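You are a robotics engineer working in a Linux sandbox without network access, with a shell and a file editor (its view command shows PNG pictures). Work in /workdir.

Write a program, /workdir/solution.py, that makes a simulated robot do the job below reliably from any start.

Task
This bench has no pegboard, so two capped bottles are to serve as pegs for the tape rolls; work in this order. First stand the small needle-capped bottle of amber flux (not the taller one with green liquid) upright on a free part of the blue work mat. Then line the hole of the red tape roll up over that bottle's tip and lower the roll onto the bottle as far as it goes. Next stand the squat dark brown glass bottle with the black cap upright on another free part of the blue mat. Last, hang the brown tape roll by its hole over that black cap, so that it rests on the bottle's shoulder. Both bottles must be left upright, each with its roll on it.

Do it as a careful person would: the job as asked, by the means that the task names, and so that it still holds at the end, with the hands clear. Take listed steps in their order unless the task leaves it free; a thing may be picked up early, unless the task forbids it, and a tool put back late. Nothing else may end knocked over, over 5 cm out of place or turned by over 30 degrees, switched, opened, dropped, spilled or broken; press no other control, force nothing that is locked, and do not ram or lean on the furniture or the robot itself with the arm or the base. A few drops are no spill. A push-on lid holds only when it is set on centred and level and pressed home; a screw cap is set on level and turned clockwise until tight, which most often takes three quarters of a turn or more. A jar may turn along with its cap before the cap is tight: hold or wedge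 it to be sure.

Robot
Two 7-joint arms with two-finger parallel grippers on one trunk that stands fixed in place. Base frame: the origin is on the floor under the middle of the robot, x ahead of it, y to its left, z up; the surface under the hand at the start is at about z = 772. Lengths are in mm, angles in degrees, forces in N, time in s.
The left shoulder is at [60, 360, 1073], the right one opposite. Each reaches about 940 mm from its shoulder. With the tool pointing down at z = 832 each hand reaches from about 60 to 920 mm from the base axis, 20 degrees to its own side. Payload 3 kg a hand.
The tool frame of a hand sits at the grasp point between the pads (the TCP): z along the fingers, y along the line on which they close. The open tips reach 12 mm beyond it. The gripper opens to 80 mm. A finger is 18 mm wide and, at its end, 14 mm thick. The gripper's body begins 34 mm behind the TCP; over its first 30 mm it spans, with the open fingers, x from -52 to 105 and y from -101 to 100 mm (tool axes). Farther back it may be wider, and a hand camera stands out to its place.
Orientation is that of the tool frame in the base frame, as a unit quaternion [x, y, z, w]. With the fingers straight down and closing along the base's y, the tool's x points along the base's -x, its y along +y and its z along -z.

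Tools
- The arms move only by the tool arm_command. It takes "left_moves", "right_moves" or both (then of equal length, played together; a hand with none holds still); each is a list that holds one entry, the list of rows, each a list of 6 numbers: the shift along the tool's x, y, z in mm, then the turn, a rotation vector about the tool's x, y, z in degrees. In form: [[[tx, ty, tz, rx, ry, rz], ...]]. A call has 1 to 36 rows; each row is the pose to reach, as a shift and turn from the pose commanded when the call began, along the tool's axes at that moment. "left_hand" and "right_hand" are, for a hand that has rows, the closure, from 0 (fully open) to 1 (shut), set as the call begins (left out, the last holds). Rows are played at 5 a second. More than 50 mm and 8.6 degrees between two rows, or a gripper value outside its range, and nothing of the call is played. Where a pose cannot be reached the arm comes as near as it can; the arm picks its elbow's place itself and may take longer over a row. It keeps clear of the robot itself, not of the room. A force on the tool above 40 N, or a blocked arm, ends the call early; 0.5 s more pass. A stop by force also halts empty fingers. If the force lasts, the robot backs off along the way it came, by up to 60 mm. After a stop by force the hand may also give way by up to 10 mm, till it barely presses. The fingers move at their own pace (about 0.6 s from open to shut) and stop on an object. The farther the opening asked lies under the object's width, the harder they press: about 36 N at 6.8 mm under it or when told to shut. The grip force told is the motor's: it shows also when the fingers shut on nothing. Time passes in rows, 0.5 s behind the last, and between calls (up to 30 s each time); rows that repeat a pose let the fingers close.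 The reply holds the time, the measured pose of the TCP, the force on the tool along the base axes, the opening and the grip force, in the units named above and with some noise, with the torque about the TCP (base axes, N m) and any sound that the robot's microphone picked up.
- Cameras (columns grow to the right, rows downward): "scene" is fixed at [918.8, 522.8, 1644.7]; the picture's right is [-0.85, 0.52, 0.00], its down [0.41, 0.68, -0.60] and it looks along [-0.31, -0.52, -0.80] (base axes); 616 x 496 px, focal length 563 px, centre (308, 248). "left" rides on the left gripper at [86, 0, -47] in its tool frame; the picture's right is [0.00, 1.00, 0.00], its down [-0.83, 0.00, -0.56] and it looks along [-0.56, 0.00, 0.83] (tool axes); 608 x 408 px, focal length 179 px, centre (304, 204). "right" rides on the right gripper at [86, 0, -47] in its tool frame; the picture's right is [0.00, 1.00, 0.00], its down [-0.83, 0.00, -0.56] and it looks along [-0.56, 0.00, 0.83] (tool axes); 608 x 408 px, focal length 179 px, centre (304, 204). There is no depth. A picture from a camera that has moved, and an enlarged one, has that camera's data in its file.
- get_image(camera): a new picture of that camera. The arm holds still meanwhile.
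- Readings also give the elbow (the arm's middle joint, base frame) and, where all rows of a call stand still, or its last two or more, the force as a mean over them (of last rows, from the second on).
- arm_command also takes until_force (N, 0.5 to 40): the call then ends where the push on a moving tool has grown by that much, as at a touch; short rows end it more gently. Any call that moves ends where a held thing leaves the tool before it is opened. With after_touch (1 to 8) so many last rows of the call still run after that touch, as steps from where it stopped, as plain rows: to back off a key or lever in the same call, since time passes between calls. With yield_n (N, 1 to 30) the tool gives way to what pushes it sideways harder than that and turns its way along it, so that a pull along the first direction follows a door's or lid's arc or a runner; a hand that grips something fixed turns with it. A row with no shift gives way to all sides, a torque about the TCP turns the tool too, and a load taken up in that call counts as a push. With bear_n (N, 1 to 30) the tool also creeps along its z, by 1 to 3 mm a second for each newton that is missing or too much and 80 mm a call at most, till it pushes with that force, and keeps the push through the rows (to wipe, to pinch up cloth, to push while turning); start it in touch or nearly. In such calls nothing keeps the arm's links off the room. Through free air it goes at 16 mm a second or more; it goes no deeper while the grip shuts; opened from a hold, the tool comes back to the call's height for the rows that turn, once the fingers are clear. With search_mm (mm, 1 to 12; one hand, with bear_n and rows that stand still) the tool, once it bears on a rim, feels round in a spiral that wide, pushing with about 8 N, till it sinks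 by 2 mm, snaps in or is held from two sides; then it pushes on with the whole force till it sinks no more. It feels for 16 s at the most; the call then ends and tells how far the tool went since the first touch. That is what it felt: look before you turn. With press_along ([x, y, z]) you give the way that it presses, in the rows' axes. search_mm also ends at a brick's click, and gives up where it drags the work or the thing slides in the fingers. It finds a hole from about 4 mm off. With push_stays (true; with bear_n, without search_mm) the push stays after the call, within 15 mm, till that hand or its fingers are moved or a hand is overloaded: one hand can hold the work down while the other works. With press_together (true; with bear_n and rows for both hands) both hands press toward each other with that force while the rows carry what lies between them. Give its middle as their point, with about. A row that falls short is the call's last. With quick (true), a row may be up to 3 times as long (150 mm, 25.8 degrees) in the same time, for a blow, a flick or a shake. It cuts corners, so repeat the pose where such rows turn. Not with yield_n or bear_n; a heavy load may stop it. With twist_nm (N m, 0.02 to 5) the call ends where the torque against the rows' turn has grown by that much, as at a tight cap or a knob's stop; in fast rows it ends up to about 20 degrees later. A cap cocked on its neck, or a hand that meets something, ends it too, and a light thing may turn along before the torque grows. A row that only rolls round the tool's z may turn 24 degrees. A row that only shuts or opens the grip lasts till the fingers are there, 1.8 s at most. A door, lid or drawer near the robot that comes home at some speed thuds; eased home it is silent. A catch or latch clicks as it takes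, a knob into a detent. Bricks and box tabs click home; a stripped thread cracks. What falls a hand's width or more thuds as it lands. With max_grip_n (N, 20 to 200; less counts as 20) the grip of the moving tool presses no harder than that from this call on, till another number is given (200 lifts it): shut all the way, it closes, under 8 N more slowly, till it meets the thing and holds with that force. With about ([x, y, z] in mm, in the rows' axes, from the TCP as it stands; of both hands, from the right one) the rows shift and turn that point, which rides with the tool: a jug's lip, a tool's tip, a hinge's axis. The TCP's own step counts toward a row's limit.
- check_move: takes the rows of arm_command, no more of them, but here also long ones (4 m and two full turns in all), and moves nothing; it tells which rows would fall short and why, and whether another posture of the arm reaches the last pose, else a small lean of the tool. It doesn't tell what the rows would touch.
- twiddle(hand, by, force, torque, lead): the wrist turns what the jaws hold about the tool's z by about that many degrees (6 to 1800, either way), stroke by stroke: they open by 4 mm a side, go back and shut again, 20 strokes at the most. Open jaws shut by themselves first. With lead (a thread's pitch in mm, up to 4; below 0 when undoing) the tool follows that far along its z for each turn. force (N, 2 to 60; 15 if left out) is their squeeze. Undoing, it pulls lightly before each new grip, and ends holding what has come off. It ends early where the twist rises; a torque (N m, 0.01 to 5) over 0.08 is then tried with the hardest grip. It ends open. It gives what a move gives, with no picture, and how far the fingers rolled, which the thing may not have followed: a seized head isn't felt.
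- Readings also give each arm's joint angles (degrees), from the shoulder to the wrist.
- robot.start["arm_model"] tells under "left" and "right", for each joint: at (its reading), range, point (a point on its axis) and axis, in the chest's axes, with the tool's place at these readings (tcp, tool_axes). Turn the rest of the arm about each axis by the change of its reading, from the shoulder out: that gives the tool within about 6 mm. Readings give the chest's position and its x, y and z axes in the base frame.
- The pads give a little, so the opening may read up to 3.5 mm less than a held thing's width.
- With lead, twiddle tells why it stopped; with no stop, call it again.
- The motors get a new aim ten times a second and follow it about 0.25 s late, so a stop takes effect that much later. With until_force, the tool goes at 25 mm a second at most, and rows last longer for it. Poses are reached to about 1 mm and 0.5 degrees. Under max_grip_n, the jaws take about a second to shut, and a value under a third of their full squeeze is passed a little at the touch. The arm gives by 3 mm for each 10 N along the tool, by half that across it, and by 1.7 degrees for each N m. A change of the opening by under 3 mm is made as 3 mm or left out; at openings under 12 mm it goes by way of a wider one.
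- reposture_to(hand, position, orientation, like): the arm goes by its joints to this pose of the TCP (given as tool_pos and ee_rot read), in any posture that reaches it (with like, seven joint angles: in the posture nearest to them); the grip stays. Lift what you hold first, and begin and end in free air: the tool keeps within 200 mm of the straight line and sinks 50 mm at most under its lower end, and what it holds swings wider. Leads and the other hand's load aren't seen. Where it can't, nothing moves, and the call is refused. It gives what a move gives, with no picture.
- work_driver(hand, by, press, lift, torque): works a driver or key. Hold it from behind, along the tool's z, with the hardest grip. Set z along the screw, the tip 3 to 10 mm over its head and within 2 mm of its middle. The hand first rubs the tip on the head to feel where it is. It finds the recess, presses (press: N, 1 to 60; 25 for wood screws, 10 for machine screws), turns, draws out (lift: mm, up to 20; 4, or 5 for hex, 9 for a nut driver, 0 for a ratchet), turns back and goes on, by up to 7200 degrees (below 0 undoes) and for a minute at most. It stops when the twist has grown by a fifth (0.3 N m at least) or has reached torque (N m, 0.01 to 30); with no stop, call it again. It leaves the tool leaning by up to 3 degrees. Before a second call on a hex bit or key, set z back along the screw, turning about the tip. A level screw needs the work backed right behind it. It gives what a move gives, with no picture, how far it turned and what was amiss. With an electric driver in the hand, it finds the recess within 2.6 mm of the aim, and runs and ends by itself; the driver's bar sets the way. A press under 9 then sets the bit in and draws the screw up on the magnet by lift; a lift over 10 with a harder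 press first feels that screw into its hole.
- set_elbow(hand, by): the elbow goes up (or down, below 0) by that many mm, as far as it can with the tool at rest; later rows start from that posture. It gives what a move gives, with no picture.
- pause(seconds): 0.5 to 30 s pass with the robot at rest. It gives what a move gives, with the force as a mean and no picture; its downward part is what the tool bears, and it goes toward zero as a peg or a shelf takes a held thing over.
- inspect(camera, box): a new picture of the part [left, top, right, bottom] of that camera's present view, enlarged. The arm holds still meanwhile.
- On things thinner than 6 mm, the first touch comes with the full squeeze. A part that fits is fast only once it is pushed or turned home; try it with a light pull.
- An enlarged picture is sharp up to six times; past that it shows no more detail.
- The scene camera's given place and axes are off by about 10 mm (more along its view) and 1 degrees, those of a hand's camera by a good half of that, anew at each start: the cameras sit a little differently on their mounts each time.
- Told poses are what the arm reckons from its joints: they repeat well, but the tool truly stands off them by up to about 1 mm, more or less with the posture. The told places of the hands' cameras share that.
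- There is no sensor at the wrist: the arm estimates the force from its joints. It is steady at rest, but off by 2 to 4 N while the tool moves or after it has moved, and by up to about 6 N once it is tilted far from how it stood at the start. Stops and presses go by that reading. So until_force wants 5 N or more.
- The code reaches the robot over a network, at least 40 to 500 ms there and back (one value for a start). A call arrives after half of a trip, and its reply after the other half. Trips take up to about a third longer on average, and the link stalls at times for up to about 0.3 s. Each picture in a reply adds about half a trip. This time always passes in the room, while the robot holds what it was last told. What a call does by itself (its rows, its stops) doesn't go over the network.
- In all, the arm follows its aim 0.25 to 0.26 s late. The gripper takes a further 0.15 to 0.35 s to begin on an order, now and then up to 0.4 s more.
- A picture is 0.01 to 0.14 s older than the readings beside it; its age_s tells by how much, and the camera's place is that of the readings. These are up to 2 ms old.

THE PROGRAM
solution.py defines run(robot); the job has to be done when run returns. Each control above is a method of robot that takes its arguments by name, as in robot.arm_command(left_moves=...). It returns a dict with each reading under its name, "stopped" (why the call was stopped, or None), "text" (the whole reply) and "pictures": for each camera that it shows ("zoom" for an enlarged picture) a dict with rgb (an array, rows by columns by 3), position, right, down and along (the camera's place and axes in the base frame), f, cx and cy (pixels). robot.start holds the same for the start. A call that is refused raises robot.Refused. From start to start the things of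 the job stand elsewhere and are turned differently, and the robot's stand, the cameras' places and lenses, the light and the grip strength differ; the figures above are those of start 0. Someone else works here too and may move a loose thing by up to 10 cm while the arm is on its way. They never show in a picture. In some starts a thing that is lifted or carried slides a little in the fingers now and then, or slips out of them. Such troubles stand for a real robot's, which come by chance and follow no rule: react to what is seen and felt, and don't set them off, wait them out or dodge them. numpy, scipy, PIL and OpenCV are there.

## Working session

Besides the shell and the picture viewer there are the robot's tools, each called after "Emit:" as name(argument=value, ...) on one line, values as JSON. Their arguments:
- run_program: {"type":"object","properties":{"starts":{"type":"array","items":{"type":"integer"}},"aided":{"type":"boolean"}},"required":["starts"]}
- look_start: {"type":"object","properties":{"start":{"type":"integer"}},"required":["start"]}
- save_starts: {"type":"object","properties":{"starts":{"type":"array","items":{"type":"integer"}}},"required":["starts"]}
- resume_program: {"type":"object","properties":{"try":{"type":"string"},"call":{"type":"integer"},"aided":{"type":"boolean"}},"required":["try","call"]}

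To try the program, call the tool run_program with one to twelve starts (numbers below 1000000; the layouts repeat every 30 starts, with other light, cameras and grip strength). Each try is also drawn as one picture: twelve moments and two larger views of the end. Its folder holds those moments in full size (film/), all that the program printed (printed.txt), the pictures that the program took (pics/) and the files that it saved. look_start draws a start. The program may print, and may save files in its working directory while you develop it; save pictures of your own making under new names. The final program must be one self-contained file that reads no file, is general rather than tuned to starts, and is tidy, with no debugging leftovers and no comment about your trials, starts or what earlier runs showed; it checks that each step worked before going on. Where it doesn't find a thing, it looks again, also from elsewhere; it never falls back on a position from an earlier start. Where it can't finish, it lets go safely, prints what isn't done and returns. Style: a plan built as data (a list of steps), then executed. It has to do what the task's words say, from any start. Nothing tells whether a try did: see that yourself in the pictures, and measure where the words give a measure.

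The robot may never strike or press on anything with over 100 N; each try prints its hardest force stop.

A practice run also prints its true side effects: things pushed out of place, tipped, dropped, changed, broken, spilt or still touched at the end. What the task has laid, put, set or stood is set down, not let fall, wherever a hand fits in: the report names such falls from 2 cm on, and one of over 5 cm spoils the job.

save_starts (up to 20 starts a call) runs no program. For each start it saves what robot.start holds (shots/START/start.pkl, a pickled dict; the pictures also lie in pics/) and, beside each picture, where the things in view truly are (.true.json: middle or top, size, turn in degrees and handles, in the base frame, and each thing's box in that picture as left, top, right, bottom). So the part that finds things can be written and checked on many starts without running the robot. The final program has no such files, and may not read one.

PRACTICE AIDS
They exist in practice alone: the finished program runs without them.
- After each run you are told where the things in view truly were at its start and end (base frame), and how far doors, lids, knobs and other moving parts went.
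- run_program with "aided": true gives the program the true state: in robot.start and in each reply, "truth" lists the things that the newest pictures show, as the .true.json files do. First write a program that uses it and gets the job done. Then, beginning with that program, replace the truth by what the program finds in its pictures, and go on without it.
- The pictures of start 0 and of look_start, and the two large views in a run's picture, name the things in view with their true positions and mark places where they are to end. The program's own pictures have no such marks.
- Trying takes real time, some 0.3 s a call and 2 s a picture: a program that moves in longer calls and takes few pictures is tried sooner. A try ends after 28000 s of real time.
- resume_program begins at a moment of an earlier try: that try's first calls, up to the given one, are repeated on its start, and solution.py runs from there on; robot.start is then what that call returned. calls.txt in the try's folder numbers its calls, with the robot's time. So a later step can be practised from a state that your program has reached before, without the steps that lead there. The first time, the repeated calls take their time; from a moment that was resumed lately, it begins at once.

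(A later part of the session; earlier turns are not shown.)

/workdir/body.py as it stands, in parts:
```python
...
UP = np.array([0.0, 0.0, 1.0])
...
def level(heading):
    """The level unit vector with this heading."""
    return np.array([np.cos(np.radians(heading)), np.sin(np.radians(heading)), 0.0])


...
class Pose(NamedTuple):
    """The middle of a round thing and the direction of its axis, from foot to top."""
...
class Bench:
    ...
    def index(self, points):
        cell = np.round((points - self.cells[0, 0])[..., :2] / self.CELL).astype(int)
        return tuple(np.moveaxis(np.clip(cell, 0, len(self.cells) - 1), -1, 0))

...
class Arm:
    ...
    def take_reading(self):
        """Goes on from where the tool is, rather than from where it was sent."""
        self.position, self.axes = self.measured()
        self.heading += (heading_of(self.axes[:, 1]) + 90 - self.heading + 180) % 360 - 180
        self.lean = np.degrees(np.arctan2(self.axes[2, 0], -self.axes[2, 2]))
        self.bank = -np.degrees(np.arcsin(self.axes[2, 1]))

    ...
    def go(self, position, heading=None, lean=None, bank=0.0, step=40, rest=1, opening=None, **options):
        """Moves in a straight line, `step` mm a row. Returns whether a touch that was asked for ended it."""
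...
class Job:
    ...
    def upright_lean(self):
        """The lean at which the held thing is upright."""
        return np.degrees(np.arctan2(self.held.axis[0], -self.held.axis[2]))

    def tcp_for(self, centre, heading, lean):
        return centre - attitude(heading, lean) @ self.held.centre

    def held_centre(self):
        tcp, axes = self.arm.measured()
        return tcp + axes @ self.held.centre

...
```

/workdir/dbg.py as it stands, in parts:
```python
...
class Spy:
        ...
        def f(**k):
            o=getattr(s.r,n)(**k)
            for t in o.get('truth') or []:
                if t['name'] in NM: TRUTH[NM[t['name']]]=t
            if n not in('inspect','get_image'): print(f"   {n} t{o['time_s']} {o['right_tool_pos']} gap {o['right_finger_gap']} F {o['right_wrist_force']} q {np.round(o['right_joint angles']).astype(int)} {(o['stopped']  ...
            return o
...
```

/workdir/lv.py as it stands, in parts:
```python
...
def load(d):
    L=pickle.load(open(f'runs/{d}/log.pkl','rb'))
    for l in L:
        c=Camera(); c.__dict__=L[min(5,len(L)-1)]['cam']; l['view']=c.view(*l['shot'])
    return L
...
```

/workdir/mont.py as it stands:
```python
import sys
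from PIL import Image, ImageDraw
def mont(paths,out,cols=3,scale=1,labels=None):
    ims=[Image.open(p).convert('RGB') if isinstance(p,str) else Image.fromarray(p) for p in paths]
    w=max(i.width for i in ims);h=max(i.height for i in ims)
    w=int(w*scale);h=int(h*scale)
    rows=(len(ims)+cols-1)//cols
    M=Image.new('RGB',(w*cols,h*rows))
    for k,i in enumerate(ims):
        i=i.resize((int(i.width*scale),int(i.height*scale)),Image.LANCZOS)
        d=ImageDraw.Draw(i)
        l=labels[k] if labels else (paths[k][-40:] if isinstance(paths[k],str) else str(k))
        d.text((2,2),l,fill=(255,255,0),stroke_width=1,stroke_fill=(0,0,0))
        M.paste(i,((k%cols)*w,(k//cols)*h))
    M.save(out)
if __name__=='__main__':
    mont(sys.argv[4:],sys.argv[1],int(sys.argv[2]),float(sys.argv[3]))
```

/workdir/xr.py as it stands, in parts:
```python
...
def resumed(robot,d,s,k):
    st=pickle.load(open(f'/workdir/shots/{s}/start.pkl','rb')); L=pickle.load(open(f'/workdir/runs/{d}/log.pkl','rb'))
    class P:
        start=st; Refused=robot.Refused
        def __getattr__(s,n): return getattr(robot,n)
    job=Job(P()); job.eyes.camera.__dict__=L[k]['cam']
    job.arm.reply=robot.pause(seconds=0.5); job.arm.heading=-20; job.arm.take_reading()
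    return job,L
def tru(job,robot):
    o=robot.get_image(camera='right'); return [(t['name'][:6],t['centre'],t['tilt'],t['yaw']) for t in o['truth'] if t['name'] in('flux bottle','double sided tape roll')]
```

```bash
cd /workdir && cat p3_job.py
```

```text
# ---------------------------------------------------------------- the plan

@dataclass(frozen=True)
class Step:
    """Stand a bottle on the mat, or hang a roll on a peg so that its underside is `rest` above the peg's foot.

    A roll that stops more than `slack` above that has caught on something.
    The thing is gripped `grip` above its foot, where it is `width` wide, with a force of `squeeze`.
    The fingers lean by `lean`, which keeps the gripper's body off the bottles' tips.
    """
    thing: Thing
    grip: float
    width: float
    squeeze: float
    lean: float
    peg: Thing = None
    rest: float = 0.0
    slack: float = 0.0

    def __str__(self):
        if self.peg:
            return f"hang the {self.thing.name} on the {self.peg.name}"
        return f"stand the {self.thing.name} on the mat"


PLAN = [
    Step(FLUX, grip=51, width=17.6, squeeze=20, lean=45),
    Step(RED_ROLL, grip=17, width=48, squeeze=35, lean=35, peg=FLUX, rest=0, slack=28),
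    Step(PRIMER, grip=17, width=31, squeeze=30, lean=15),
    Step(BROWN_ROLL, grip=19, width=48, squeeze=35, lean=20, peg=PRIMER, rest=20, slack=4),
]
PARKED = (400, 520, 1150)
LOOKOUTS = [((480, -60, 1050), -70, 25), ((560, 0, 1020), -20, 35), ((600, 120, 1000), 30, 45),
            ((560, 60, 950), 10, 15), ((450, 80, 1000), -30, 35)]
TRAVEL_Z = BENCH_Z + 180
TOUCH_FORCE = 5
LYING_LEANS = (-24, -20, -15, 0, 15, 30)
TWISTS = (0, 5, 10, 15, -5, -10, -12.5, -7.5, -2.5, 2.5, 7.5, 12.5)
GOES_PER_STEP, GOES_FOR_A_GOOD_SEAT = 7, 4


# ---------------------------------------------------------------- finding things

class Eyes:
    """Looks through the working hand's camera and keeps what is known of the things' poses."""

    def __init__(self, robot, arm):
        self.robot, self.arm, self.camera = robot, arm, Camera()
        self.poses, self.floor = {}, BENCH_Z
        self.shot = self.view = self.bench = None

    def picture(self, point=None, size=0):
        """The whole view, or an enlarged one that shows `size` mm around the point."""
        if point is None:
            reply = self.robot.get_image(camera=self.arm.side)
        else:
            whole, (tcp, axes) = self.robot.start["pictures"][self.arm.side], self.arm.measured()
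            frame = np.array(whole["rgb"].shape[1::-1])
            in_tool = Rotation.from_quat(self.robot.start[self.arm.side + "_ee_rot"]).as_matrix().T
            view = self.camera.view(whole, tcp, axes, self.arm.gap)
            view.place = tcp + axes @ in_tool @ (view.place - self.robot.start[self.arm.side + "_tool_pos"])
            view.axes = axes @ in_tool @ view.axes
            half = frame * np.clip(size * view.pixels_per_mm(point) / frame[1], 1 / 12, 1 / 2)
            middle = np.clip(view.project(point), half, frame - half)
            box = np.r_[middle - half, middle + half].astype(int).tolist()
            reply = self.robot.inspect(camera=self.arm.side, box=box)
        self.shot = (next(iter(reply["pictures"].values())), *self.arm.measured(), self.arm.gap)
        self.view = self.camera.view(*self.shot)
        return self.view

    def survey(self, things):
        """Looks over the bench from several places: calibrates the camera, maps the bench, guesses at the things."""
        shots = []
        for position, heading, lean in LOOKOUTS:
            self.arm.go(position, heading, lean)
            self.picture()
            shots.append(self.shot)
        self.camera.calibrate([self.camera.view(*shot) for shot in shots])
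        views = [self.camera.view(*shot) for shot in shots]
        self.bench = Bench(views)
        for thing in things:
            seen = [self.candidates(thing, view, self.bench.cells.mean((0, 1)), 400, lying=False) for view in views]
            agreed = [(sum(max([s ** 4 for s, p in found if apart(p.centre, pose.centre) < 15], default=0)
                           for found in seen) + score ** 4, pose) for score, pose in sum(seen, [])]
            self.poses[thing] = max(agreed, key=lambda entry: entry[0])[1]
            NOTE('survey', self, thing.name, self.poses[thing].centre)
            self.bench.clutter[apart(self.bench.cells, self.poses[thing].centre) < 50] = 0

    def candidates(self, thing, view, middle, reach, lying):
        """The likeliest poses of the thing, upright or lying, within reach of a point: (likeness, pose)."""
        axes = [level(a) for a in range(0, 180 if thing.hole else 360, 15)] if lying else [UP]
        middle = np.r_[middle[:2], self.floor + thing.below_middle(90 * lying)]
        rough = scan(thing, view, [Pose(middle + o, a) for o in grid(reach, 44) for a in axes], grid(20, 4))[:8]
        fine = sorted((scan(thing, view, [pose], grid(4, 1.3))[0] for _, pose in rough), key=lambda entry: -entry[0])
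        return [(score, pose) for i, (score, pose) in enumerate(fine)
                if all(apart(pose.centre, other.centre) > 15 for _, other in fine[:i])]

    def fit(self, thing, guesses, offsets, spread, frame=np.eye(3)):
        """Fits the thing to the newest view, from the best of the guesses. None if it isn't there."""
        fits = []
        for _, pose in scan(thing, self.view, guesses, offsets)[:3]:
            pose, support = refine(thing, pose, self.view, spread, frame)
            score = scan(thing, self.view, [pose], np.zeros((1, 3)))[0][0]
            fits.append((support + score / 2, pose))
            NOTE('fit', self, thing, pose, support, score)
        merit, pose = max(fits, key=lambda entry: entry[0])
        return pose if merit > 0.75 else None

    def examine(self, thing, guess, settled=True):
        """Looks closely for the thing at a guessed pose, and notes its pose if it is there."""
        self.picture(guess.centre, np.hypot(thing.height * 0.6, thing.radius) + 14)
        if guess.tilt > 45:
            guesses = [Pose(guess.centre, level(heading_of(guess.axis) + turn)) for turn in (-10, 0, 10)]
            pose = self.fit(thing, guesses, grid(9, 1.5), (20, 20, 3, 10, 10, 10))
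        else:
            pose = self.fit(thing, [guess], grid(12, 1), (20, 20, 6, *[1 if settled else 10] * 3))
        if pose:
            self.poses[thing] = pose
        return pose

    def glance(self, thing, reach=140, settled=True):
        """Looks for the thing from where the hand is: where it was last, then around there."""
        last = self.poses[thing]
        if self.examine(thing, last, settled):
            return True
        wide = self.picture()
        for lying in (False, True):
            for score, guess in self.candidates(thing, wide, last.centre, reach, lying)[:3]:
                if score > 0.35 and self.examine(thing, guess, settled=False):
                    return True
        return False

    def in_hand(self, thing, expected):
        """The held thing's pose in the tool's axes: as expected, unless it is seen to have slid or turned."""
        tcp, axes = self.arm.measured()
        centre, axis = tcp + axes @ expected.centre, axes @ expected.axis
        self.picture((centre + tcp) / 2, np.hypot(thing.height * 0.4, thing.radius) + 12)
        offsets = np.array([axes @ (x, y, 0) for x in range(-10, 11) for y in (-1.5, 0, 1.5)])
        for turns, drops in (([0], [0]), (range(-36, 37, 12), range(-5, 11, 5))):
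            guesses = [Pose(tcp + turn.apply(centre - tcp) - drop * UP, turn.apply(axis))
                       for turn in Rotation.from_rotvec(np.outer(turns, axes[:, 1]), degrees=True) for drop in drops]
            pose = self.fit(thing, guesses, offsets, (8, 2, 8, 4, 15, 4), axes)
            if pose:
                return Pose((pose.centre - tcp) @ axes, pose.axis @ axes)
        return expected


# ---------------------------------------------------------------- doing the steps

class Job:
    """Does the steps with the right hand. `held` is the pose of what it holds, in the tool's axes."""

    def __init__(self, robot):
        self.arm = Arm(robot, "right")
        self.eyes = Eyes(robot, self.arm)
        self.poses, self.held = self.eyes.poses, None
        self.goes = dict.fromkeys(PLAN, 0)

    # ---- getting about

    def ground(self, *ignored):
        return self.eyes.bench.heights({t: p for t, p in self.poses.items() if t not in ignored})

    def overlap(self, ground, points):
        return np.maximum(ground[self.eyes.bench.index(points)] - points[..., 2], 0)

    def cost(self, ground, position, heading, lean, opening):
        """How awkward a pose is for the arm, and how far the hand would reach into other things there."""
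        hand = position + hand_points(opening) @ attitude(heading, lean).T
        return (self.arm.strain(position, heading, lean) + 5 * np.sqrt(self.overlap(ground, hand).sum())
                + 0.03 * abs(self.arm.bearing(position) - 50 - heading))

    def headings(self, position):
        return self.arm.bearing(position) - np.arange(-15, 301, 15)

    def rise(self):
        """Goes up to the height at which the hand travels; an empty hand first draws back along its fingers."""
        if self.arm.position[2] < TRAVEL_Z - 60 and not self.held:
            self.arm.go(self.arm.position - 45 * self.arm.axes[:, 2], step=15, rest=0)
        if self.arm.position[2] < TRAVEL_Z - 20:
            back = 30 * level(self.arm.heading) * (self.arm.lean > 30 and not self.held)
            self.arm.go(np.r_[(self.arm.position - back)[:2], TRAVEL_Z], step=25)

    def find(self, thing, settled=True):
        """Looks for the thing from here, then from above its last place, then all over the bench."""
        if self.eyes.glance(thing, settled=settled):
            return
        last = self.poses[thing].centre
        around = [(np.r_[(last - 110 * level(heading))[:2], TRAVEL_Z], heading, 30)
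                  for heading in self.arm.bearing(last) - [60, 0, 120]]
        for reach, lookouts in ((140, around), (400, LOOKOUTS)):
            for position, heading, lean in lookouts:
                if self.arm.strain(np.array(position), heading, lean) < np.inf:
                    self.rise()
                    self.arm.swing(np.array(position), heading, lean)
                    if self.eyes.glance(thing, reach, settled=False):
                        return
        raise Setback(f"the {thing.name} is nowhere to be seen")

    # ---- taking hold

    def grasp_for(self, step, opening):
        """The easiest free pose of the hand that takes the thing as it stands or lies: (TCP, heading, lean).

        A lying thing is taken with its top toward the camera, so that raising the camera rights it.
        """
        thing, pose = step.thing, self.poses[step.thing]
        point, ground = pose.centre + (step.grip - thing.middle) * pose.axis, self.ground(thing, step.peg)
        floor, headings = pose.centre[2] - thing.below_middle(pose.tilt), self.headings(point)
        if pose.tilt > 45:
            along = headings[0] + 20 - (headings[0] + 20 - heading_of(pose.axis)) % 360
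            choices = [(along + turn, lean, lean - LYING_LEANS[0] + abs(turn))
                       for turn in (-20, -10, 0, 10, 20) for lean in LYING_LEANS]
        else:
            choices = [(heading, step.lean + more, 3 * more) for heading in headings for more in (0, 10, 20)]
        options = []
        for heading, lean, drawback in choices:
            position = point - 3 * level(heading) * (thing is FLUX)
            position[2] = max(position[2], floor + depth_below_tcp(lean) + 2)
            options.append((self.cost(ground, position, heading, lean, opening) + drawback, position, heading, lean))
        cost, *grasp = min(options, key=lambda option: option[0])
        NOTE('grasp', self, cost, *grasp)
        if cost == np.inf:
            raise Setback(f"the {thing.name} is out of reach")
        return grasp

    def close_in(self, step):
        """Brings the open fingers around the thing in stages. False if it is not where it was."""
        thing, planned, opening = step.thing, self.poses[step.thing], min(2 * step.width + 7, 80)
        position, heading, lean = self.grasp_for(step, opening)
        along = attitude(heading, lean)[:, 2]
        self.rise()
        self.arm.swing(position - along * min(150 / -along[2], 180), heading, lean)
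        self.find(thing)
        if apart(self.poses[thing].centre, planned.centre) > 15 or self.poses[thing].axis @ planned.axis < 0.95:
            return False
        for standoff, options in ((60, {"opening": opening}), (0, {"step": 15, "until_force": 2 * TOUCH_FORCE})):
            before = self.poses[thing]
            goal = position + before.centre - planned.centre - standoff * along
            if self.arm.go(goal, heading, lean, **options):
                self.arm.go(self.arm.position - 2 * along)
            if (np.linalg.norm(self.arm.position - goal) > 7 or not self.eyes.examine(thing, before)
                    or apart(self.poses[thing].centre, before.centre) > 3.5):
                return False
        return True

    def pick(self, step):
        if not any(self.close_in(step) for _ in range(6)):
            raise Setback(f"the fingers did not get around the {step.thing.name}")
        (tcp, axes), pose = self.arm.measured(), self.poses[step.thing]
        self.arm.go(self.arm.position, rest=6, opening=0, max_grip_n=step.squeeze)
        if abs(self.arm.gap - step.width) > 6:
            raise Setback(f"the fingers missed the {step.thing.name}")
        self.held = Pose((pose.centre - tcp) @ axes * [1, 0, 1], unit(pose.axis @ axes * [1, 0, 1]))

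    # ---- carrying

    def upright_lean(self):
        """The lean at which the held thing is upright."""
        return np.degrees(np.arctan2(self.held.axis[0], -self.held.axis[2]))

    def tcp_for(self, centre, heading, lean):
        return centre - attitude(heading, lean) @ self.held.centre

    def held_centre(self):
        tcp, axes = self.arm.measured()
        return tcp + axes @ self.held.centre

    def check_hold(self, step):
        if self.arm.gap < 5:
            raise Setback(f"the {step.thing.name} has left the fingers")
        self.held = self.eyes.in_hand(step.thing, self.held)

    def carry(self, step, seat, clearance, tilts=(0,)):
        """Carries the thing to just short of the seat and above it, where the camera sees both.

        Returns the least of the tilts at which the hand can put it there.
        """
        thing, ground, options = step.thing, self.ground(step.thing, step.peg), []
        for tilt in tilts:
            lean = self.upright_lean() - tilt
            for heading in self.headings(seat):
                final = self.tcp_for(seat + thing.below_middle(tilt) * UP, heading, lean)
                short = final + clearance * UP - 45 * level(heading)
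                if final[2] - depth_below_tcp(lean) > self.eyes.floor - 1:
                    cost = self.cost(ground, final, heading, lean, step.width + 24) + abs(tilt)
                    cost += self.arm.strain(short, heading, lean) / 2 + 0.02 * abs(heading - self.arm.heading)
                    if tilt == 90:
                        cost += self.cost(ground, final, heading, LYING_LEANS[0], step.width + 24)
                    options.append((cost, tilt, np.r_[short, heading, lean]))
        cost, tilt, end = min(options, key=lambda option: option[0], default=(np.inf, None, None))
        NOTE('carry', self, seat, cost, tilt, end)
        if cost == np.inf:
            raise Setback(f"the hand cannot bring the {thing.name} there as it is held")

        ring = (thing.radius + 4) * CIRCLE[::5] @ np.array([[0, 1, 0], np.cross([0, 1, 0], self.held.axis)])
        load = [self.held.centre + (height - thing.middle) * self.held.axis + ring for height in (0, thing.height)]
        load, ground = np.concatenate(load + [hand_points(step.width)]), self.ground(thing) + 8
        start = np.r_[self.arm.position, self.arm.heading, self.arm.lean]
        for height in np.arange(min(start[2], TRAVEL_Z), TRAVEL_Z + 40, 5):
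            path = np.linspace(np.r_[start[:2], height, start[3:]], np.r_[end[:2], max(height, end[2]), end[3:]], 40)
            if height > self.eyes.floor + step.grip + 25 and not any(
                    self.overlap(ground, pose[:3] + load @ attitude(*pose[3:]).T).any() for pose in path):
                break
        self.arm.go(path[0, :3], step=15, rest=0)
        self.arm.go(path[-1, :3], *end[3:], step=25)
        self.check_hold(step)
        return tilt

    def move_over(self, point, tilt=0):
        """Moves the held thing, at the height that it has, over the point."""
        lean = self.upright_lean() - tilt
        over = np.r_[point[:2], self.held_centre()[2]]
        self.arm.go(self.tcp_for(over, self.arm.heading, lean), lean=lean, step=15)

    def lower(self, centre, step, force=TOUCH_FORCE):
        """Lowers the held thing's middle toward a point. Returns whether it touched something on the way."""
        self.arm.take_reading()
        return self.arm.go(self.tcp_for(centre, self.arm.heading, self.arm.lean), step=step, rest=0, until_force=force)

    def let_go(self, step):
        self.arm.go(self.arm.position, rest=4, opening=min(step.width + 24, 80))
        self.held = None
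        self.arm.go(self.arm.position - 70 * self.arm.axes[:, 2], step=12)

    # ---- the two kinds of step

    def set_down(self, step):
        """Stands the held thing on a free part of the mat. If the hand can't right it, lays it there for a new grip."""
        thing, bench = step.thing, self.eyes.bench
        others = {t: p for t, p in self.poses.items() if t is not thing}
        second_to_follow = any(s.peg is None and not self.goes[s] for s in PLAN)
        tilts = [tilt for tilt in range(-45, 46, 5) if abs(tilt) <= thing.safe_tilt] + [90]
        for _ in range(4):
            spot = np.r_[bench.free_spot(others, self.arm.pivots[0], second_to_follow)[:2], self.eyes.floor]
            tilt = self.carry(step, spot, 25, tilts)
            view, near = self.eyes.picture(spot, 40), apart(bench.cells, spot) < 22
            bench.bare[near] = is_blue(sample(view.rgb, view.project(bench.cells[near])))
            NOTE('bare', self, bench.bare[near].mean())
            if bench.bare[near].mean() > 0.85:
                break
        else:
            raise Setback("each part of the mat that seemed free is taken")
        goal = spot + thing.below_middle(tilt) * UP
        self.move_over(goal, tilt)
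        self.check_hold(step)
        self.move_over(goal, tilt)
        if not (self.lower(goal + 10 * UP, 5) or self.lower(goal - 14 * UP, 1.5)):
            raise Setback(f"the {thing.name} did not come down on the mat")
        centre = self.held_centre()
        if tilt == 0 and abs(centre[2] - goal[2]) < 8:
            self.eyes.floor = centre[2] - thing.middle
        NOTE('floor', self, self.eyes.floor)
        if tilt < 90:
            self.poses[thing] = Pose(spot + thing.middle * (UP - np.sin(np.radians(tilt)) * level(self.arm.heading)), UP)
        else:
            self.poses[thing] = Pose(centre, level(self.arm.heading))
        self.let_go(step)

    def sight_peg(self, step):
        """Carries the roll to its peg, following the peg if it is moved. Returns the middle of the peg's foot."""
        peg = step.peg
        for _ in range(5):
            before = self.poses[peg]
            self.carry(step, np.r_[before.centre[:2], self.eyes.floor + step.rest], peg.height - step.rest + 12)
            if not self.eyes.glance(peg) or not self.stands(peg):
                raise Setback(f"the {peg.name} does not stand on the mat")
            if self.upright_lean() < step.lean - 8 and peg is FLUX:
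                raise Setback(f"the {step.thing.name} has turned in the fingers")
            if apart(self.poses[peg].centre, before.centre) < 3 and abs(self.upright_lean() - self.arm.lean) < 3:
                return np.r_[self.poses[peg].centre[:2], self.eyes.floor]
        raise Setback(f"the {peg.name} does not stay in its place")

    def hang(self, step):
        """Takes the held roll down its peg till it stops, and lets go."""
        roll, peg = step.thing, step.peg
        foot = self.sight_peg(step)
        seat = foot + (step.rest + roll.middle) * UP
        if peg is FLUX:
            seat += (roll.hole - peg.radius + 0.2) * tether_direction(self.poses[peg], self.eyes.view)
        self.move_over(seat)
        self.check_hold(step)
        self.move_over(seat)
        if self.lower(seat + (step.slack + 12) * UP, 5):
            raise Setback(f"the {roll.name} did not go over the top of the {peg.name}")
        if peg is FLUX:
            self.thread(seat)
        elif not (self.lower(seat + 5 * UP, 2) or self.lower(seat - 6 * UP, 1)):
            raise Setback(f"the {roll.name} did not come to rest on the {peg.name}")
        NOTE('down', self, self.held_centre() - seat)
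        self.poses[roll] = Pose(self.held_centre(), UP)
        self.let_go(step)

    def thread(self, seat):
        """Takes the red roll past the cover on the flux bottle's tether, and on down to the mat.

        Its hole only just takes bottle and cover, and not at every turn, so it is tried at one turn after another.
        """
        heading, lean = self.arm.heading, self.upright_lean()
        for twist in TWISTS:
            self.arm.go(self.tcp_for(seat + (TETHER_TOP + 8) * UP, heading + twist, lean), heading + twist, lean, step=4)
            self.lower(seat + (TETHER_TOP + 3) * UP, 2) or self.lower(seat + (TETHER_TOP - 9) * UP, 1)
            NOTE('thread', self, twist, self.held_centre() - seat)
            if self.held_centre()[2] < seat[2] + TETHER_TOP - 3.5:
                self.lower(seat - 8 * UP, 2, force=3 * TOUCH_FORCE)
                return

    # ---- checking

    def stands(self, bottle):
        pose = self.poses[bottle]
        return (pose.tilt < 6 and self.eyes.bench.on_mat(pose, bottle.radius)
                and abs(pose.centre[2] - bottle.middle - self.eyes.floor) < 8)

    def underside(self, roll):
        return self.poses[roll].centre[2] - roll.middle - self.eyes.floor

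    def hangs(self, step):
        """Whether the roll is around its peg, and no lower than where the peg should stop it."""
        roll = self.poses[step.thing]
        return (apart(roll.centre, self.poses[step.peg].centre) < 10 and roll.tilt < 30
                and step.rest - 8 < self.underside(step.thing) < step.peg.height - 10)

    def holds(self, step):
        """Whether the step's result was there when its things were last seen."""
        if step.peg is None:
            return self.goes[step] and self.stands(step.thing)
        seated = self.underside(step.thing) < step.rest + step.slack and self.poses[step.thing].tilt < 9
        return self.stands(step.peg) and self.hangs(step) and (seated or self.goes[step] >= GOES_FOR_A_GOOD_SEAT)

    def look_over(self, step):
        """Looks at the step's things. A roll that hangs on the squat bottle hides it, and shows that it stands."""
        thing = step.thing
        if not (step.peg and self.eyes.examine(thing, self.poses[thing], settled=False)):
            self.find(thing, settled=False)
        if step.peg and not (step.rest and self.hangs(step)):
            self.find(step.peg, settled=False)

    def open_steps(self):
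        return [step for step in PLAN if not self.holds(step)]

    # ---- one go at a step

    def free_hand(self, step):
        """After a setback: sets down what the hand still holds, and opens it."""
        self.arm.go(self.arm.position, rest=6)
        if self.held and self.arm.gap > 5:
            try:
                self.rise()
                self.arm.swing(np.array(LOOKOUTS[3][0]), *LOOKOUTS[3][1:])
                return self.set_down(step)
            except Setback:
                self.arm.go(self.arm.position, rest=6)
        if self.held:
            below = np.r_[self.held_centre()[:2], self.eyes.floor + step.thing.middle]
            self.poses[step.thing] = Pose(below, UP)
            if self.arm.gap > 5:
                self.lower(below - 20 * UP, 5)
        self.let_go(step)

    def attempt(self, step):
        self.goes[step] += 1
        NOTE('step', self, step)
        try:
            self.pick(step)
            if step.peg:
                self.hang(step)
            else:
                self.set_down(step)
        except Setback as setback:
            print(f"{step}: {setback}")
            self.free_hand(step)
        self.look_over(step)
        if not self.open_steps():
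            for earlier in PLAN:
                if earlier.peg and earlier is not step:
                    self.look_over(earlier)


def run(robot):
    job = Job(robot)
    Arm(robot, "left").go(PARKED)
    job.eyes.survey([step.thing for step in PLAN] + [GREEN_BOTTLE])
    while (steps := job.open_steps()) and job.goes[steps[0]] < GOES_PER_STEP:
        try:
            job.attempt(steps[0])
        except Setback as setback:
            print(f"{steps[0]}: {setback}")
    job.rise()
    for step in steps:
        print(f"not done: {step}")
```

```bash
cd /workdir && cat xr.py x1.py lv.py && ls runs && grep -n "thread\|down" runs/016_start*/dbg.txt | cut -c1-120 | head -70
```

```text
def NOTE(*a): pass
import pickle
np.set_printoptions(precision=1,suppress=True,linewidth=200)
def resumed(robot,d,s,k):
    st=pickle.load(open(f'/workdir/shots/{s}/start.pkl','rb')); L=pickle.load(open(f'/workdir/runs/{d}/log.pkl','rb'))
    class P:
        start=st; Refused=robot.Refused
        def __getattr__(s,n): return getattr(robot,n)
    job=Job(P()); job.eyes.camera.__dict__=L[k]['cam']
    job.arm.reply=robot.pause(seconds=0.5); job.arm.heading=-20; job.arm.take_reading()
    return job,L
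def tru(job,robot):
    o=robot.get_image(camera='right'); return [(t['name'][:6],t['centre'],t['tilt'],t['yaw']) for t in o['truth'] if t['name'] in('flux bottle','double sided tape roll')]
def run(robot):
    job,L=resumed(robot,'014_start1',1,18); A=job.arm
    p=Pose(*L[18]['fits'][0][1]); tcp,R=L[18]['shot'][1:3]; job.held=Pose((p.centre-tcp)@R,p.axis@R)
    foot=np.array([667.2,215.1,762.2]); way=level(-156); h0=A.heading; l0=job.upright_lean(); side=np.cross(UP,way)
    def to(d,h,tw,**k):
        t=A.go(job.tcp_for(foot+d*way+(h+9)*UP,h0+tw,l0),h0+tw,l0,**k)
        c=job.held_centre()-foot; return t,np.array([c@way,c@side,c[2]-9])
    to(2,48,0,step=6)
    for tw in (0,5,9,13,17,21,25,13,9,17):
        to(2.6,41,tw,step=4); to(2.6,36,tw,step=2,rest=0); A.take_reading()
        t,c=to(2.6,23,tw,step=1,rest=0,until_force=5); b=tru(job,robot)
        print(tw,t,c,b[0][1:],b[1][2],(b[1][3]-b[0][3])%30)
        A.go(A.position+12*UP,step=2)
import sys,pickle
exec(open('body.py').read())
def NOTE(*a): pass
from mont import mont
np.set_printoptions(precision=1,suppress=True,linewidth=200)
TH={t.name:t for t in (FLUX,PRIMER,GREEN_BOTTLE,RED_ROLL,BROWN_ROLL)}
def load(d):
    L=pickle.load(open(f'runs/{d}/log.pkl','rb'))
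    for l in L:
        c=Camera(); c.__dict__=L[min(5,len(L)-1)]['cam']; l['view']=c.view(*l['shot'])
    return L
def show(l,best=True):
    v=l['view']; im=np.clip(v.rgb*200*(0.75+0.25*v.clear[...,None]),0,255).astype(np.uint8)
    F=l.get('fits',[])
    for n,p,s,k in sorted(F,key=lambda f:-f[2]-f[3]/2)[:1]:
        for u in v.project(edges(TH[n],Pose(*p),v)[0]): cv2.circle(im,tuple(np.round(u*16).astype(int)),14,(0,255,0),-1,shift=4)
    return im
if __name__=='__main__':
    ims=[];labs=[]
    for a in sys.argv[1:]:
        d,ks=a.split(':'); L=load(d)
        for k in ks.split(','): ims.append(show(L[int(k)])); labs.append(f'{d} {k}')
    mont(ims,'v/a.png',3,0.85,labs)
003_start0
004_start0
005_start0
006_start0
007_start1
007_start2
007_start3
007_start4
007_start5
007_start6
007_start7
007_start8
008_start3
009_start7
010_start1
011_start1
012_start1
013_start1
014_start1
014_start2
015_start1
016_start2
016_start3
016_start4
016_start6
runs/016_start2/dbg.txt:58:112 [17] h-4 l36 thread 0 [-0.3  0.1 33.8]
runs/016_start2/dbg.txt:62:116 [17] h1 l35 thread 5 [ 0.2 -0.3 33.5]
runs/016_start2/dbg.txt:66:121 [17] h6 l36 thread 10 [ 0.1  0.1 33.7]
runs/016_start2/dbg.txt:70:125 [17] h11 l35 thread 15 [-0.7  0.5 33.4]
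runs/016_start2/dbg.txt:74:130 [17] h-8 l36 thread -5 [-0.3  0.6 33.5]
runs/016_start2/dbg.txt:78:135 [17] h-14 l35 thread -10 [ 0.3  0.5 33.3]
runs/016_start2/dbg.txt:82:140 [17] h-16 l36 thread -12.5 [-0.2  0.9 32.7]
runs/016_start2/dbg.txt:86:145 [17] h-11 l36 thread -7.5 [ 0.  -0.1 23.4]
runs/016_start2/dbg.txt:88:149 [17] h-11 l36 down [0.4 0.3 1.1]
runs/016_start2/dbg.txt:140:212 [32] h-25 l20 down [-0.1 -0.1 -1.2]
runs/016_start3/dbg.txt:61:101 [17] h-19 l36 thread 0 [ 0.3 -0.1 32.3]
runs/016_start3/dbg.txt:65:105 [17] h-14 l36 thread 5 [ 0.3  0.6 33. ]
runs/016_start3/dbg.txt:69:110 [17] h-9 l35 thread 10 [ 0.4  0.4 32.3]
runs/016_start3/dbg.txt:73:114 [17] h-4 l35 thread 15 [ 0.6 -0.4 33.6]
runs/016_start3/dbg.txt:77:119 [17] h-24 l35 thread -5 [ 0.5  0.2 31.6]
runs/016_start3/dbg.txt:81:123 [17] h-29 l35 thread -10 [ 0.4  0.5 32.1]
runs/016_start3/dbg.txt:85:128 [17] h-31 l35 thread -12.5 [-0.1  0.3 23.6]
runs/016_start3/dbg.txt:87:132 [17] h-31 l36 down [-0.6  0.7  1.4]
runs/016_start3/dbg.txt:154:211 [36] h-18 l35 thread 0 [ 0.8  0.5 31.4]
runs/016_start3/dbg.txt:158:216 [36] h-14 l35 thread 5 [ 1.   0.3 31.2]
runs/016_start3/dbg.txt:162:220 [36] h-8 l35 thread 10 [ 1.   0.7 31.3]
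runs/016_start3/dbg.txt:166:225 [36] h-4 l35 thread 15 [ 0.2  0.5 31.3]
runs/016_start3/dbg.txt:170:230 [36] h-23 l35 thread -5 [ 0.4  0.8 32.5]
runs/016_start3/dbg.txt:174:234 [36] h-28 l35 thread -10 [ 0.5  0.4 31.1]
runs/016_start3/dbg.txt:178:240 [36] h-31 l35 thread -12.5 [ 0.9  0.7 31.2]
runs/016_start3/dbg.txt:182:244 [36] h-26 l35 thread -7.5 [ 0.1  0.1 32.5]
runs/016_start3/dbg.txt:186:248 [36] h-21 l35 thread -2.5 [ 0.7  0.2 31.2]
runs/016_start3/dbg.txt:190:254 [36] h-16 l35 thread 2.5 [-0.1 -0.1 23.4]
runs/016_start3/dbg.txt:192:258 [36] h-15 l35 down [0.1 0.6 0.1]
runs/016_start3/dbg.txt:244:315 [51] h-27 l21 down [-0.6  0.4 -1.6]
runs/016_start6/dbg.txt:61:102 [17] h-19 l36 thread 0 [ 0.2 -0.3 34.1]
runs/016_start6/dbg.txt:65:106 [17] h-14 l35 thread 5 [ 1.   0.6 32.7]
runs/016_start6/dbg.txt:69:110 [17] h-9 l36 thread 10 [-0.   0.9 33.9]
runs/016_start6/dbg.txt:73:114 [17] h-4 l36 thread 15 [ 1.  -0.  32.7]
runs/016_start6/dbg.txt:77:119 [17] h-24 l36 thread -5 [ 0.   0.6 34. ]
runs/016_start6/dbg.txt:81:124 [17] h-29 l36 thread -10 [-0.   0.8 33.7]
runs/016_start6/dbg.txt:85:128 [17] h-31 l35 thread -12.5 [ 0.7  0.4 31.8]
runs/016_start6/dbg.txt:89:132 [17] h-27 l35 thread -7.5 [ 0.5  0.6 32.7]
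runs/016_start6/dbg.txt:93:137 [17] h-21 l36 thread -2.5 [ 0.9  0.4 32.5]
runs/016_start6/dbg.txt:97:141 [17] h-16 l36 thread 2.5 [ 0.3  0.6 34. ]
runs/016_start6/dbg.txt:101:146 [17] h-11 l36 thread 7.5 [ 0.3  0.6 23. ]
runs/016_start6/dbg.txt:103:150 [17] h-11 l36 down [ 0.2 -0.   1.8]
runs/016_start6/dbg.txt:155:207 [32] h-26 l20 down [-0.2  0.3 -0.5]
```

```bash
cd /workdir && sed -n 44,60p runs/016_start2/dbg.txt | cut -c1-170; sed -n 44,62p runs/016_start2/calls.txt | cut -c1-120; python3 - <<'E'
import pickle
L=pickle.load(open('runs/016_start2/log.pkl','rb'))
for k in (15,16,17): print(k,L[k]['t'],{n:(t['centre'],t['yaw']) for n,t in L[k]['truth'].items()}, [(f[0],f[1]) for f in L[k].get('fits',[])][:1])
E
```

```text
93 [14] h-82 l35 fit red roll [309.6 -26.5 768.1] tilt 0.4 sup 0.96 like 0.80 err [-0.4 -0.5 -0.9] ttilt 0
   arm_command t96.3 [309.6, -26.9, 775.6] gap 47.2 F [-0.7, 1.2, 0.4] q [ 62  27  -2 131 -24  54 -17]  
96 [14] h-82 l35 carry [632.7 149.5 760. ] 1.7308298681999157 0 [588.3 152.1 866.3  -3.3  35.5]
   arm_command t97.7 [310.0, -26.9, 806.4] gap 47.2 F [1.3, -0.9, 1.1] q [ 62  22  -2 132 -23  57 -19]  
   arm_command t101.4 [588.7, 151.1, 866.0] gap 47.2 F [1.1, 0.9, -0.1] q [ 48  41  -2  95 -54  31 -85]  
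101 [15] h-3 l35 fit red roll [588.  151.3 858.2] tilt 0.2 sup 0.86 like 0.65 err [ 0.   0.3 -1.8] ttilt 0
101 [16] h-3 l35 fit flux bottle [632.8 149.3 784.9] tilt 2.3 sup 0.72 like 0.78 err [ 0.8  0.3 -2.1] ttilt 0
   arm_command t103.5 [631.2, 147.9, 865.7] gap 47.2 F [1.5, 0.2, 1.0] q [ 45  45  -1  88 -52  32 -91]  
104 [17] h-3 l35 fit red roll [630.1 148.3 857.4] tilt 0.3 sup 0.92 like 0.65 err [-0.9  0.3 -1.6] ttilt 0
   arm_command t104.9 [632.0, 147.1, 865.5] gap 47.2 F [1.1, 2.3, 1.4] q [ 45  45  -1  88 -52  32 -91]  
   arm_command t107.5 [631.7, 150.0, 817.2] gap 47.2 F [-1.0, -0.5, 0.3] q [ 46  51  -3  86 -54  29 -88]  
   arm_command t108.6 [631.5, 150.0, 817.1] gap 47.2 F [-0.3, -0.4, 0.1] q [ 46  51  -3  86 -54  29 -86]  
   arm_command t109.9 [631.5, 148.5, 812.1] gap 47.2 F [0.8, 1.3, 2.2] q [ 46  51  -4  86 -55  29 -86]  
   arm_command t111.8 [631.1, 149.0, 811.1] gap 47.2 F [0.6, -0.4, 1.6] q [ 46  51  -4  86 -55  29 -86] stopped in row 6 (right hand): the force on the tool changed by as
112 [17] h-4 l36 thread 0 [-0.3  0.1 33.8]
   arm_command t113.0 [631.4, 149.7, 817.0] gap 47.2 F [0.1, -0.5, 0.0] q [ 44  50  -2  87 -56  26 -90]  
   arm_command t114.3 [631.3, 148.3, 812.5] gap 47.2 F [-1.2, 1.3, 0.3] q [ 45  51  -3  87 -56  25 -90]  
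44 103.5 s arm_command
45 103.7 s inspect
46 104.9 s arm_command
47 107.5 s arm_command
48 108.6 s arm_command
49 109.9 s arm_command
50 111.8 s arm_command
51 113.0 s arm_command
52 114.3 s arm_command
53 116.3 s arm_command
54 117.5 s arm_command
55 118.8 s arm_command
56 120.7 s arm_command
57 121.9 s arm_command
58 123.5 s arm_command
59 125.2 s arm_command
60 127.3 s arm_command
61 128.5 s arm_command
62 130.5 s arm_command
15 101.4 {'flux bottle': ([632.0, 149.0, 787.0], 176.0), 'red roll': ([588.0, 151.0, 860.0], -180.0), 'brown bottle': ([410.0, -200.0, 775.0], -90.0), 'brown roll': ([498.0, -93.0, 772.0], 58.0)} [('red roll', (array([588.02123327, 151.3463566 , 858.2289891 ]), array([ 0.00305391, -0.00101288,  0.99999482])))]
16 101.4 {'flux bottle': ([632.0, 149.0, 787.0], 176.0), 'red roll': ([588.0, 151.0, 860.0], -180.0), 'brown bottle': ([410.0, -200.0, 775.0], -90.0), 'brown roll': ([498.0, -93.0, 772.0], 58.0)} [('flux bottle', (array([632.81272444, 149.29983562, 784.88441724]), array([-0.03553535, -0.01937493,  0.99918059])))]
17 103.5 {'flux bottle': ([632.0, 149.0, 787.0], 176.0), 'red roll': ([631.0, 148.0, 859.0], -180.0), 'brown bottle': ([410.0, -200.0, 775.0], -90.0), 'brown roll': ([498.0, -93.0, 772.0], 58.0)} [('red roll', (array([630.05984546, 148.34239903, 857.37547685]), array([5.43539895e-03, 2.22821396e-06, 9.99985228e-01])))]
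```

```bash
cd /workdir && cat > x2.py <<'E'
def setup(robot):
    job,L=resumed(robot,'016_start2',2,17); A=job.arm
    p=Pose(*L[17]['fits'][0][1]); tcp,R=L[17]['shot'][1:3]; job.held=Pose((p.centre-tcp)@R,p.axis@R)
    foot=np.array([632.8,149.3,760.0]); way=level(176); h0=A.heading; l0=job.upright_lean(); side=np.cross(UP,way)
    def where():
        c=job.held_centre()-foot; b=tru(job,robot); return np.array([c@way,c@side,c[2]-9]),b[0][1:],b[1][2],(b[1][3]-b[0][3])%30
    def to(d,h,tw,s=0,**k):
        return A.go(job.tcp_for(foot+d*way+s*side+(h+9)*UP,h0+tw,l0),h0+tw,l0,**k)
    return job,A,to,where
def run(robot):
    job,A,to,where=setup(robot)
    for f in (8,12,18,25):
        to(2.8,41,10,step=4); to(2.8,36,10,step=2,rest=0); A.take_reading()
        t=to(2.8,20,10,step=1,rest=0,until_force=f); w=where(); print(f,t,*w)
        if w[0][2]<28: return
E
cat body.py xr.py x2.py > solution.py
```

```text
(no output)
```

Emit:
resume_program(try="016_start2", call=48, aided=true)

```text
start 2: the program crashed; ended at 127 s after 12 calls; force stops 0; side effects: stock tape is still touched; picture: runs/017_start2/film.png
truly, at the start (base frame, mm): flux bottle middle [882.0, -90.0, 786.0], turned -115.0 degrees; silicone work mat middle [700.0, 100.0, 763.0], turned -90.0 degrees; double sided tape roll middle [310.0, -26.0, 769.0], turned 101.0 degrees; primer bottle middle [410.0, -200.0, 775.0], turned -90.0 degrees; heat tape roll middle [498.0, -93.0, 772.0], turned 58.0 degrees; magnet pin middle [722.0, 97.0, 776.0], turned -86.0 degrees; magnet pin middle [761.0, 125.0, 776.0], turned -86.0 degrees; phone mainboard middle [761.0, 98.0, 776.0], turned -86.0 degrees; magnet pin middle [759.0, 71.0, 776.0], turned -86.0 degrees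; tweezer leg middle [713.0, 24.0, 767.0], turned to -0.0 degrees (shut 0.0, open 5.0); tweezers middle [709.0, 17.0, 767.0], turned -159.0 degrees; magnet pin middle [788.0, 73.0, 776.0], turned -86.0 degrees; magnet pin middle [799.0, 109.0, 776.0], turned -86.0 degrees; board holder plate middle [787.0, 93.0, 769.0], turned -105.0 degrees; needle cap middle [864.0, 27.0, 837.0], turned -90.0 degrees; antenna board middle [809.0, 148.0, 764.0], turned -86.0 degrees
truly, at the end (base frame, mm): flux bottle middle [632.0, 150.0, 787.0], turned 175.0 degrees; silicone work mat middle [700.0, 100.0, 763.0], turned -90.0 degrees; double sided tape roll middle [631.0, 151.0, 802.0], turned -169.0 degrees; primer bottle middle [410.0, -200.0, 775.0], turned -90.0 degrees; heat tape roll middle [498.0, -93.0, 772.0], turned 58.0 degrees; needle cap middle [627.0, 151.0, 814.0], turned 175.0 degrees; magnet pin middle [722.0, 97.0, 776.0], turned -86.0 degrees; magnet pin middle [761.0, 125.0, 776.0], turned -86.0 degrees; phone mainboard middle [761.0, 98.0, 776.0], turned -86.0 degrees; magnet pin middle [759.0, 71.0, 776.0], turned -86.0 degrees; tweezer leg middle [713.0, 24.0, 767.0], turned to -0.0 degrees (shut 0.0, open 5.0); tweezers middle [709.0, 17.0, 767.0], turned -159.0 degrees; board holder plate middle [787.0, 93.0, 769.0], turned -105.0 degrees; magnet pin middle [799.0, 109.0, 776.0], turned -86.0 degrees; magnet pin middle [788.0, 73.0, 776.0], turned -86.0 degrees; camera module middle [807.0, 166.0, 764.0], turned -50.0 degrees
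truly, parts that move: tweezer leg turns from 0 (shut) to 5 (open) degrees: -0 at the start, -0 to -0 on the way, -0 at the end; scroll wheel turns from 0 (shut) to 360 (open) degrees: 0 at the start, 0 to 0 on the way, 0 at the end; left mouse button slides from 0 (shut) to 1 (open) mm: -0 at the start, -0 to -0 on the way, -0 at the end; right mouse button slides from 0 (shut) to 1 (open) mm: -0 at the start, -0 to -0 on the way, -0 at the end; remover rod turns from 0 (shut) to 360 (open) degrees: 0 at the start, 0 to 0 on the way, 0 at the end; pgdn key slides from 0 (shut) to 2 (open) mm: -0 at the start, -0 to -0 on the way, -0 at the end; pgup key slides from 0 (shut) to 2 (open) mm: -0 at the start, -0 to -0 on the way, -0 at the end; right key slides from 0 (shut) to 2 (open) mm: -0 at the start, -0 to -0 on the way, -0 at the end
8 True [ 2.9 -0.  33.5] ([632.0, 149.0, 787.0], 0, 176.0) 0 14.0
12 True [ 2.8 -0.5 33.1] ([632.0, 149.0, 788.0], 1, 176.0) 1 14.0
Traceback (most recent call last):
  File "solution.py", line 1071, in run
    t=to(2.8,20,10,step=1,rest=0,until_force=f); w=where(); print(f,t,*w)
  File "solution.py", line 1065, in to
    return A.go(job.tcp_for(foot+d*way+s*side+(h+9)*UP,h0+tw,l0),h0+tw,l0,**k)
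           ~~~~^^^^^^^^^^^^^^^^^^^^^^^^^^^^^^^^^^^^^^^^^^^^^^^^^^^^^^^^^^^^^^^
  File "solution.py", line 535, in go
    raise Setback(stopped or "the arm fell short of a pose")
<run_path>.Setback: the arm fell short of a pose
```

```bash
cd /workdir && python3 - <<'E'
s=open('x2.py').read()
s=s[:s.index('def run')]+'''def run(robot):
    job,A,to,where=setup(robot)
    to(2.8,41,10,step=4); to(2.8,36,10,step=2,rest=0); A.take_reading()
    t=to(2.8,20,10,step=1,rest=0,until_force=5); print(*where())
    down=(-UP@A.axes)
    for k in range(3):
        rows=[[0,0,0,*(-down*a)] for a in (-4,-8,-12,-16,-20,-16,-12,-8,-4,0,4,8,12,16,20,16,12,8,4,0)]
        c=(job.held.centre).tolist()
        A.reply=robot.arm_command(right_moves=[rows],bear_n=2+2*k,press_along=down.tolist(),about=c)
        w=where(); print(k,A.reply['time_s'],A.reply['stopped'],*w)
        if w[0][2]<28: return
'''
open('x2.py','w').write(s)
E
cat body.py xr.py x2.py > solution.py
```

```text
(no output)
```

Emit:
resume_program(try="016_start2", call=48, aided=true)

```text
start 2: the program ran to its end; ended at 125 s after 9 calls; force stops 0; side effects: stock tape is still touched; picture: runs/018_start2/film.png
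truly, at the start (base frame, mm): flux bottle middle [882.0, -90.0, 786.0], turned -115.0 degrees; silicone work mat middle [700.0, 100.0, 763.0], turned -90.0 degrees; double sided tape roll middle [310.0, -26.0, 769.0], turned 101.0 degrees; primer bottle middle [410.0, -200.0, 775.0], turned -90.0 degrees; heat tape roll middle [498.0, -93.0, 772.0], turned 58.0 degrees; magnet pin middle [722.0, 97.0, 776.0], turned -86.0 degrees; magnet pin middle [761.0, 125.0, 776.0], turned -86.0 degrees; phone mainboard middle [761.0, 98.0, 776.0], turned -86.0 degrees; magnet pin middle [759.0, 71.0, 776.0], turned -86.0 degrees; tweezer leg middle [713.0, 24.0, 767.0], turned to -0.0 degrees (shut 0.0, open 5.0); tweezers middle [709.0, 17.0, 767.0], turned -159.0 degrees; magnet pin middle [788.0, 73.0, 776.0], turned -86.0 degrees; magnet pin middle [799.0, 109.0, 776.0], turned -86.0 degrees; board holder plate middle [787.0, 93.0, 769.0], turned -105.0 degrees; needle cap middle [864.0, 27.0, 837.0], turned -90.0 degrees; antenna board middle [809.0, 148.0, 764.0], turned -86.0 degrees
truly, at the end (base frame, mm): flux bottle middle [634.0, 149.0, 788.0], turned 173.0 degrees; silicone work mat middle [700.0, 100.0, 763.0], turned -90.0 degrees; double sided tape roll middle [631.0, 149.0, 785.0], turned -170.0 degrees; primer bottle middle [410.0, -200.0, 775.0], turned -90.0 degrees; heat tape roll middle [498.0, -93.0, 772.0], turned 58.0 degrees; needle cap middle [630.0, 149.0, 815.0], turned 173.0 degrees; magnet pin middle [722.0, 97.0, 776.0], turned -86.0 degrees; magnet pin middle [761.0, 125.0, 776.0], turned -86.0 degrees; phone mainboard middle [761.0, 98.0, 776.0], turned -86.0 degrees; magnet pin middle [759.0, 71.0, 776.0], turned -86.0 degrees;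 tweezer leg middle [713.0, 24.0, 767.0], turned to -0.0 degrees (shut 0.0, open 5.0); tweezers middle [709.0, 17.0, 767.0], turned -159.0 degrees; board holder plate middle [787.0, 93.0, 769.0], turned -105.0 degrees; magnet pin middle [799.0, 109.0, 776.0], turned -86.0 degrees; magnet pin middle [788.0, 73.0, 776.0], turned -86.0 degrees; camera module middle [807.0, 166.0, 764.0], turned -50.0 degrees
truly, parts that move: tweezer leg turns from 0 (shut) to 5 (open) degrees: -0 at the start, -0 to -0 on the way, -0 at the end
[ 3.  -0.1 33.4] ([632.0, 149.0, 788.0], 1, 176.0) 0 14.0
0 119.3 None [ 2.2  0.  29.5] ([633.0, 148.0, 788.0], 2, 170.0) 0 20.0
1 124.2 None [ 2.1  0.4 14.3] ([634.0, 149.0, 788.0], 0, 173.0) 0 17.0
```

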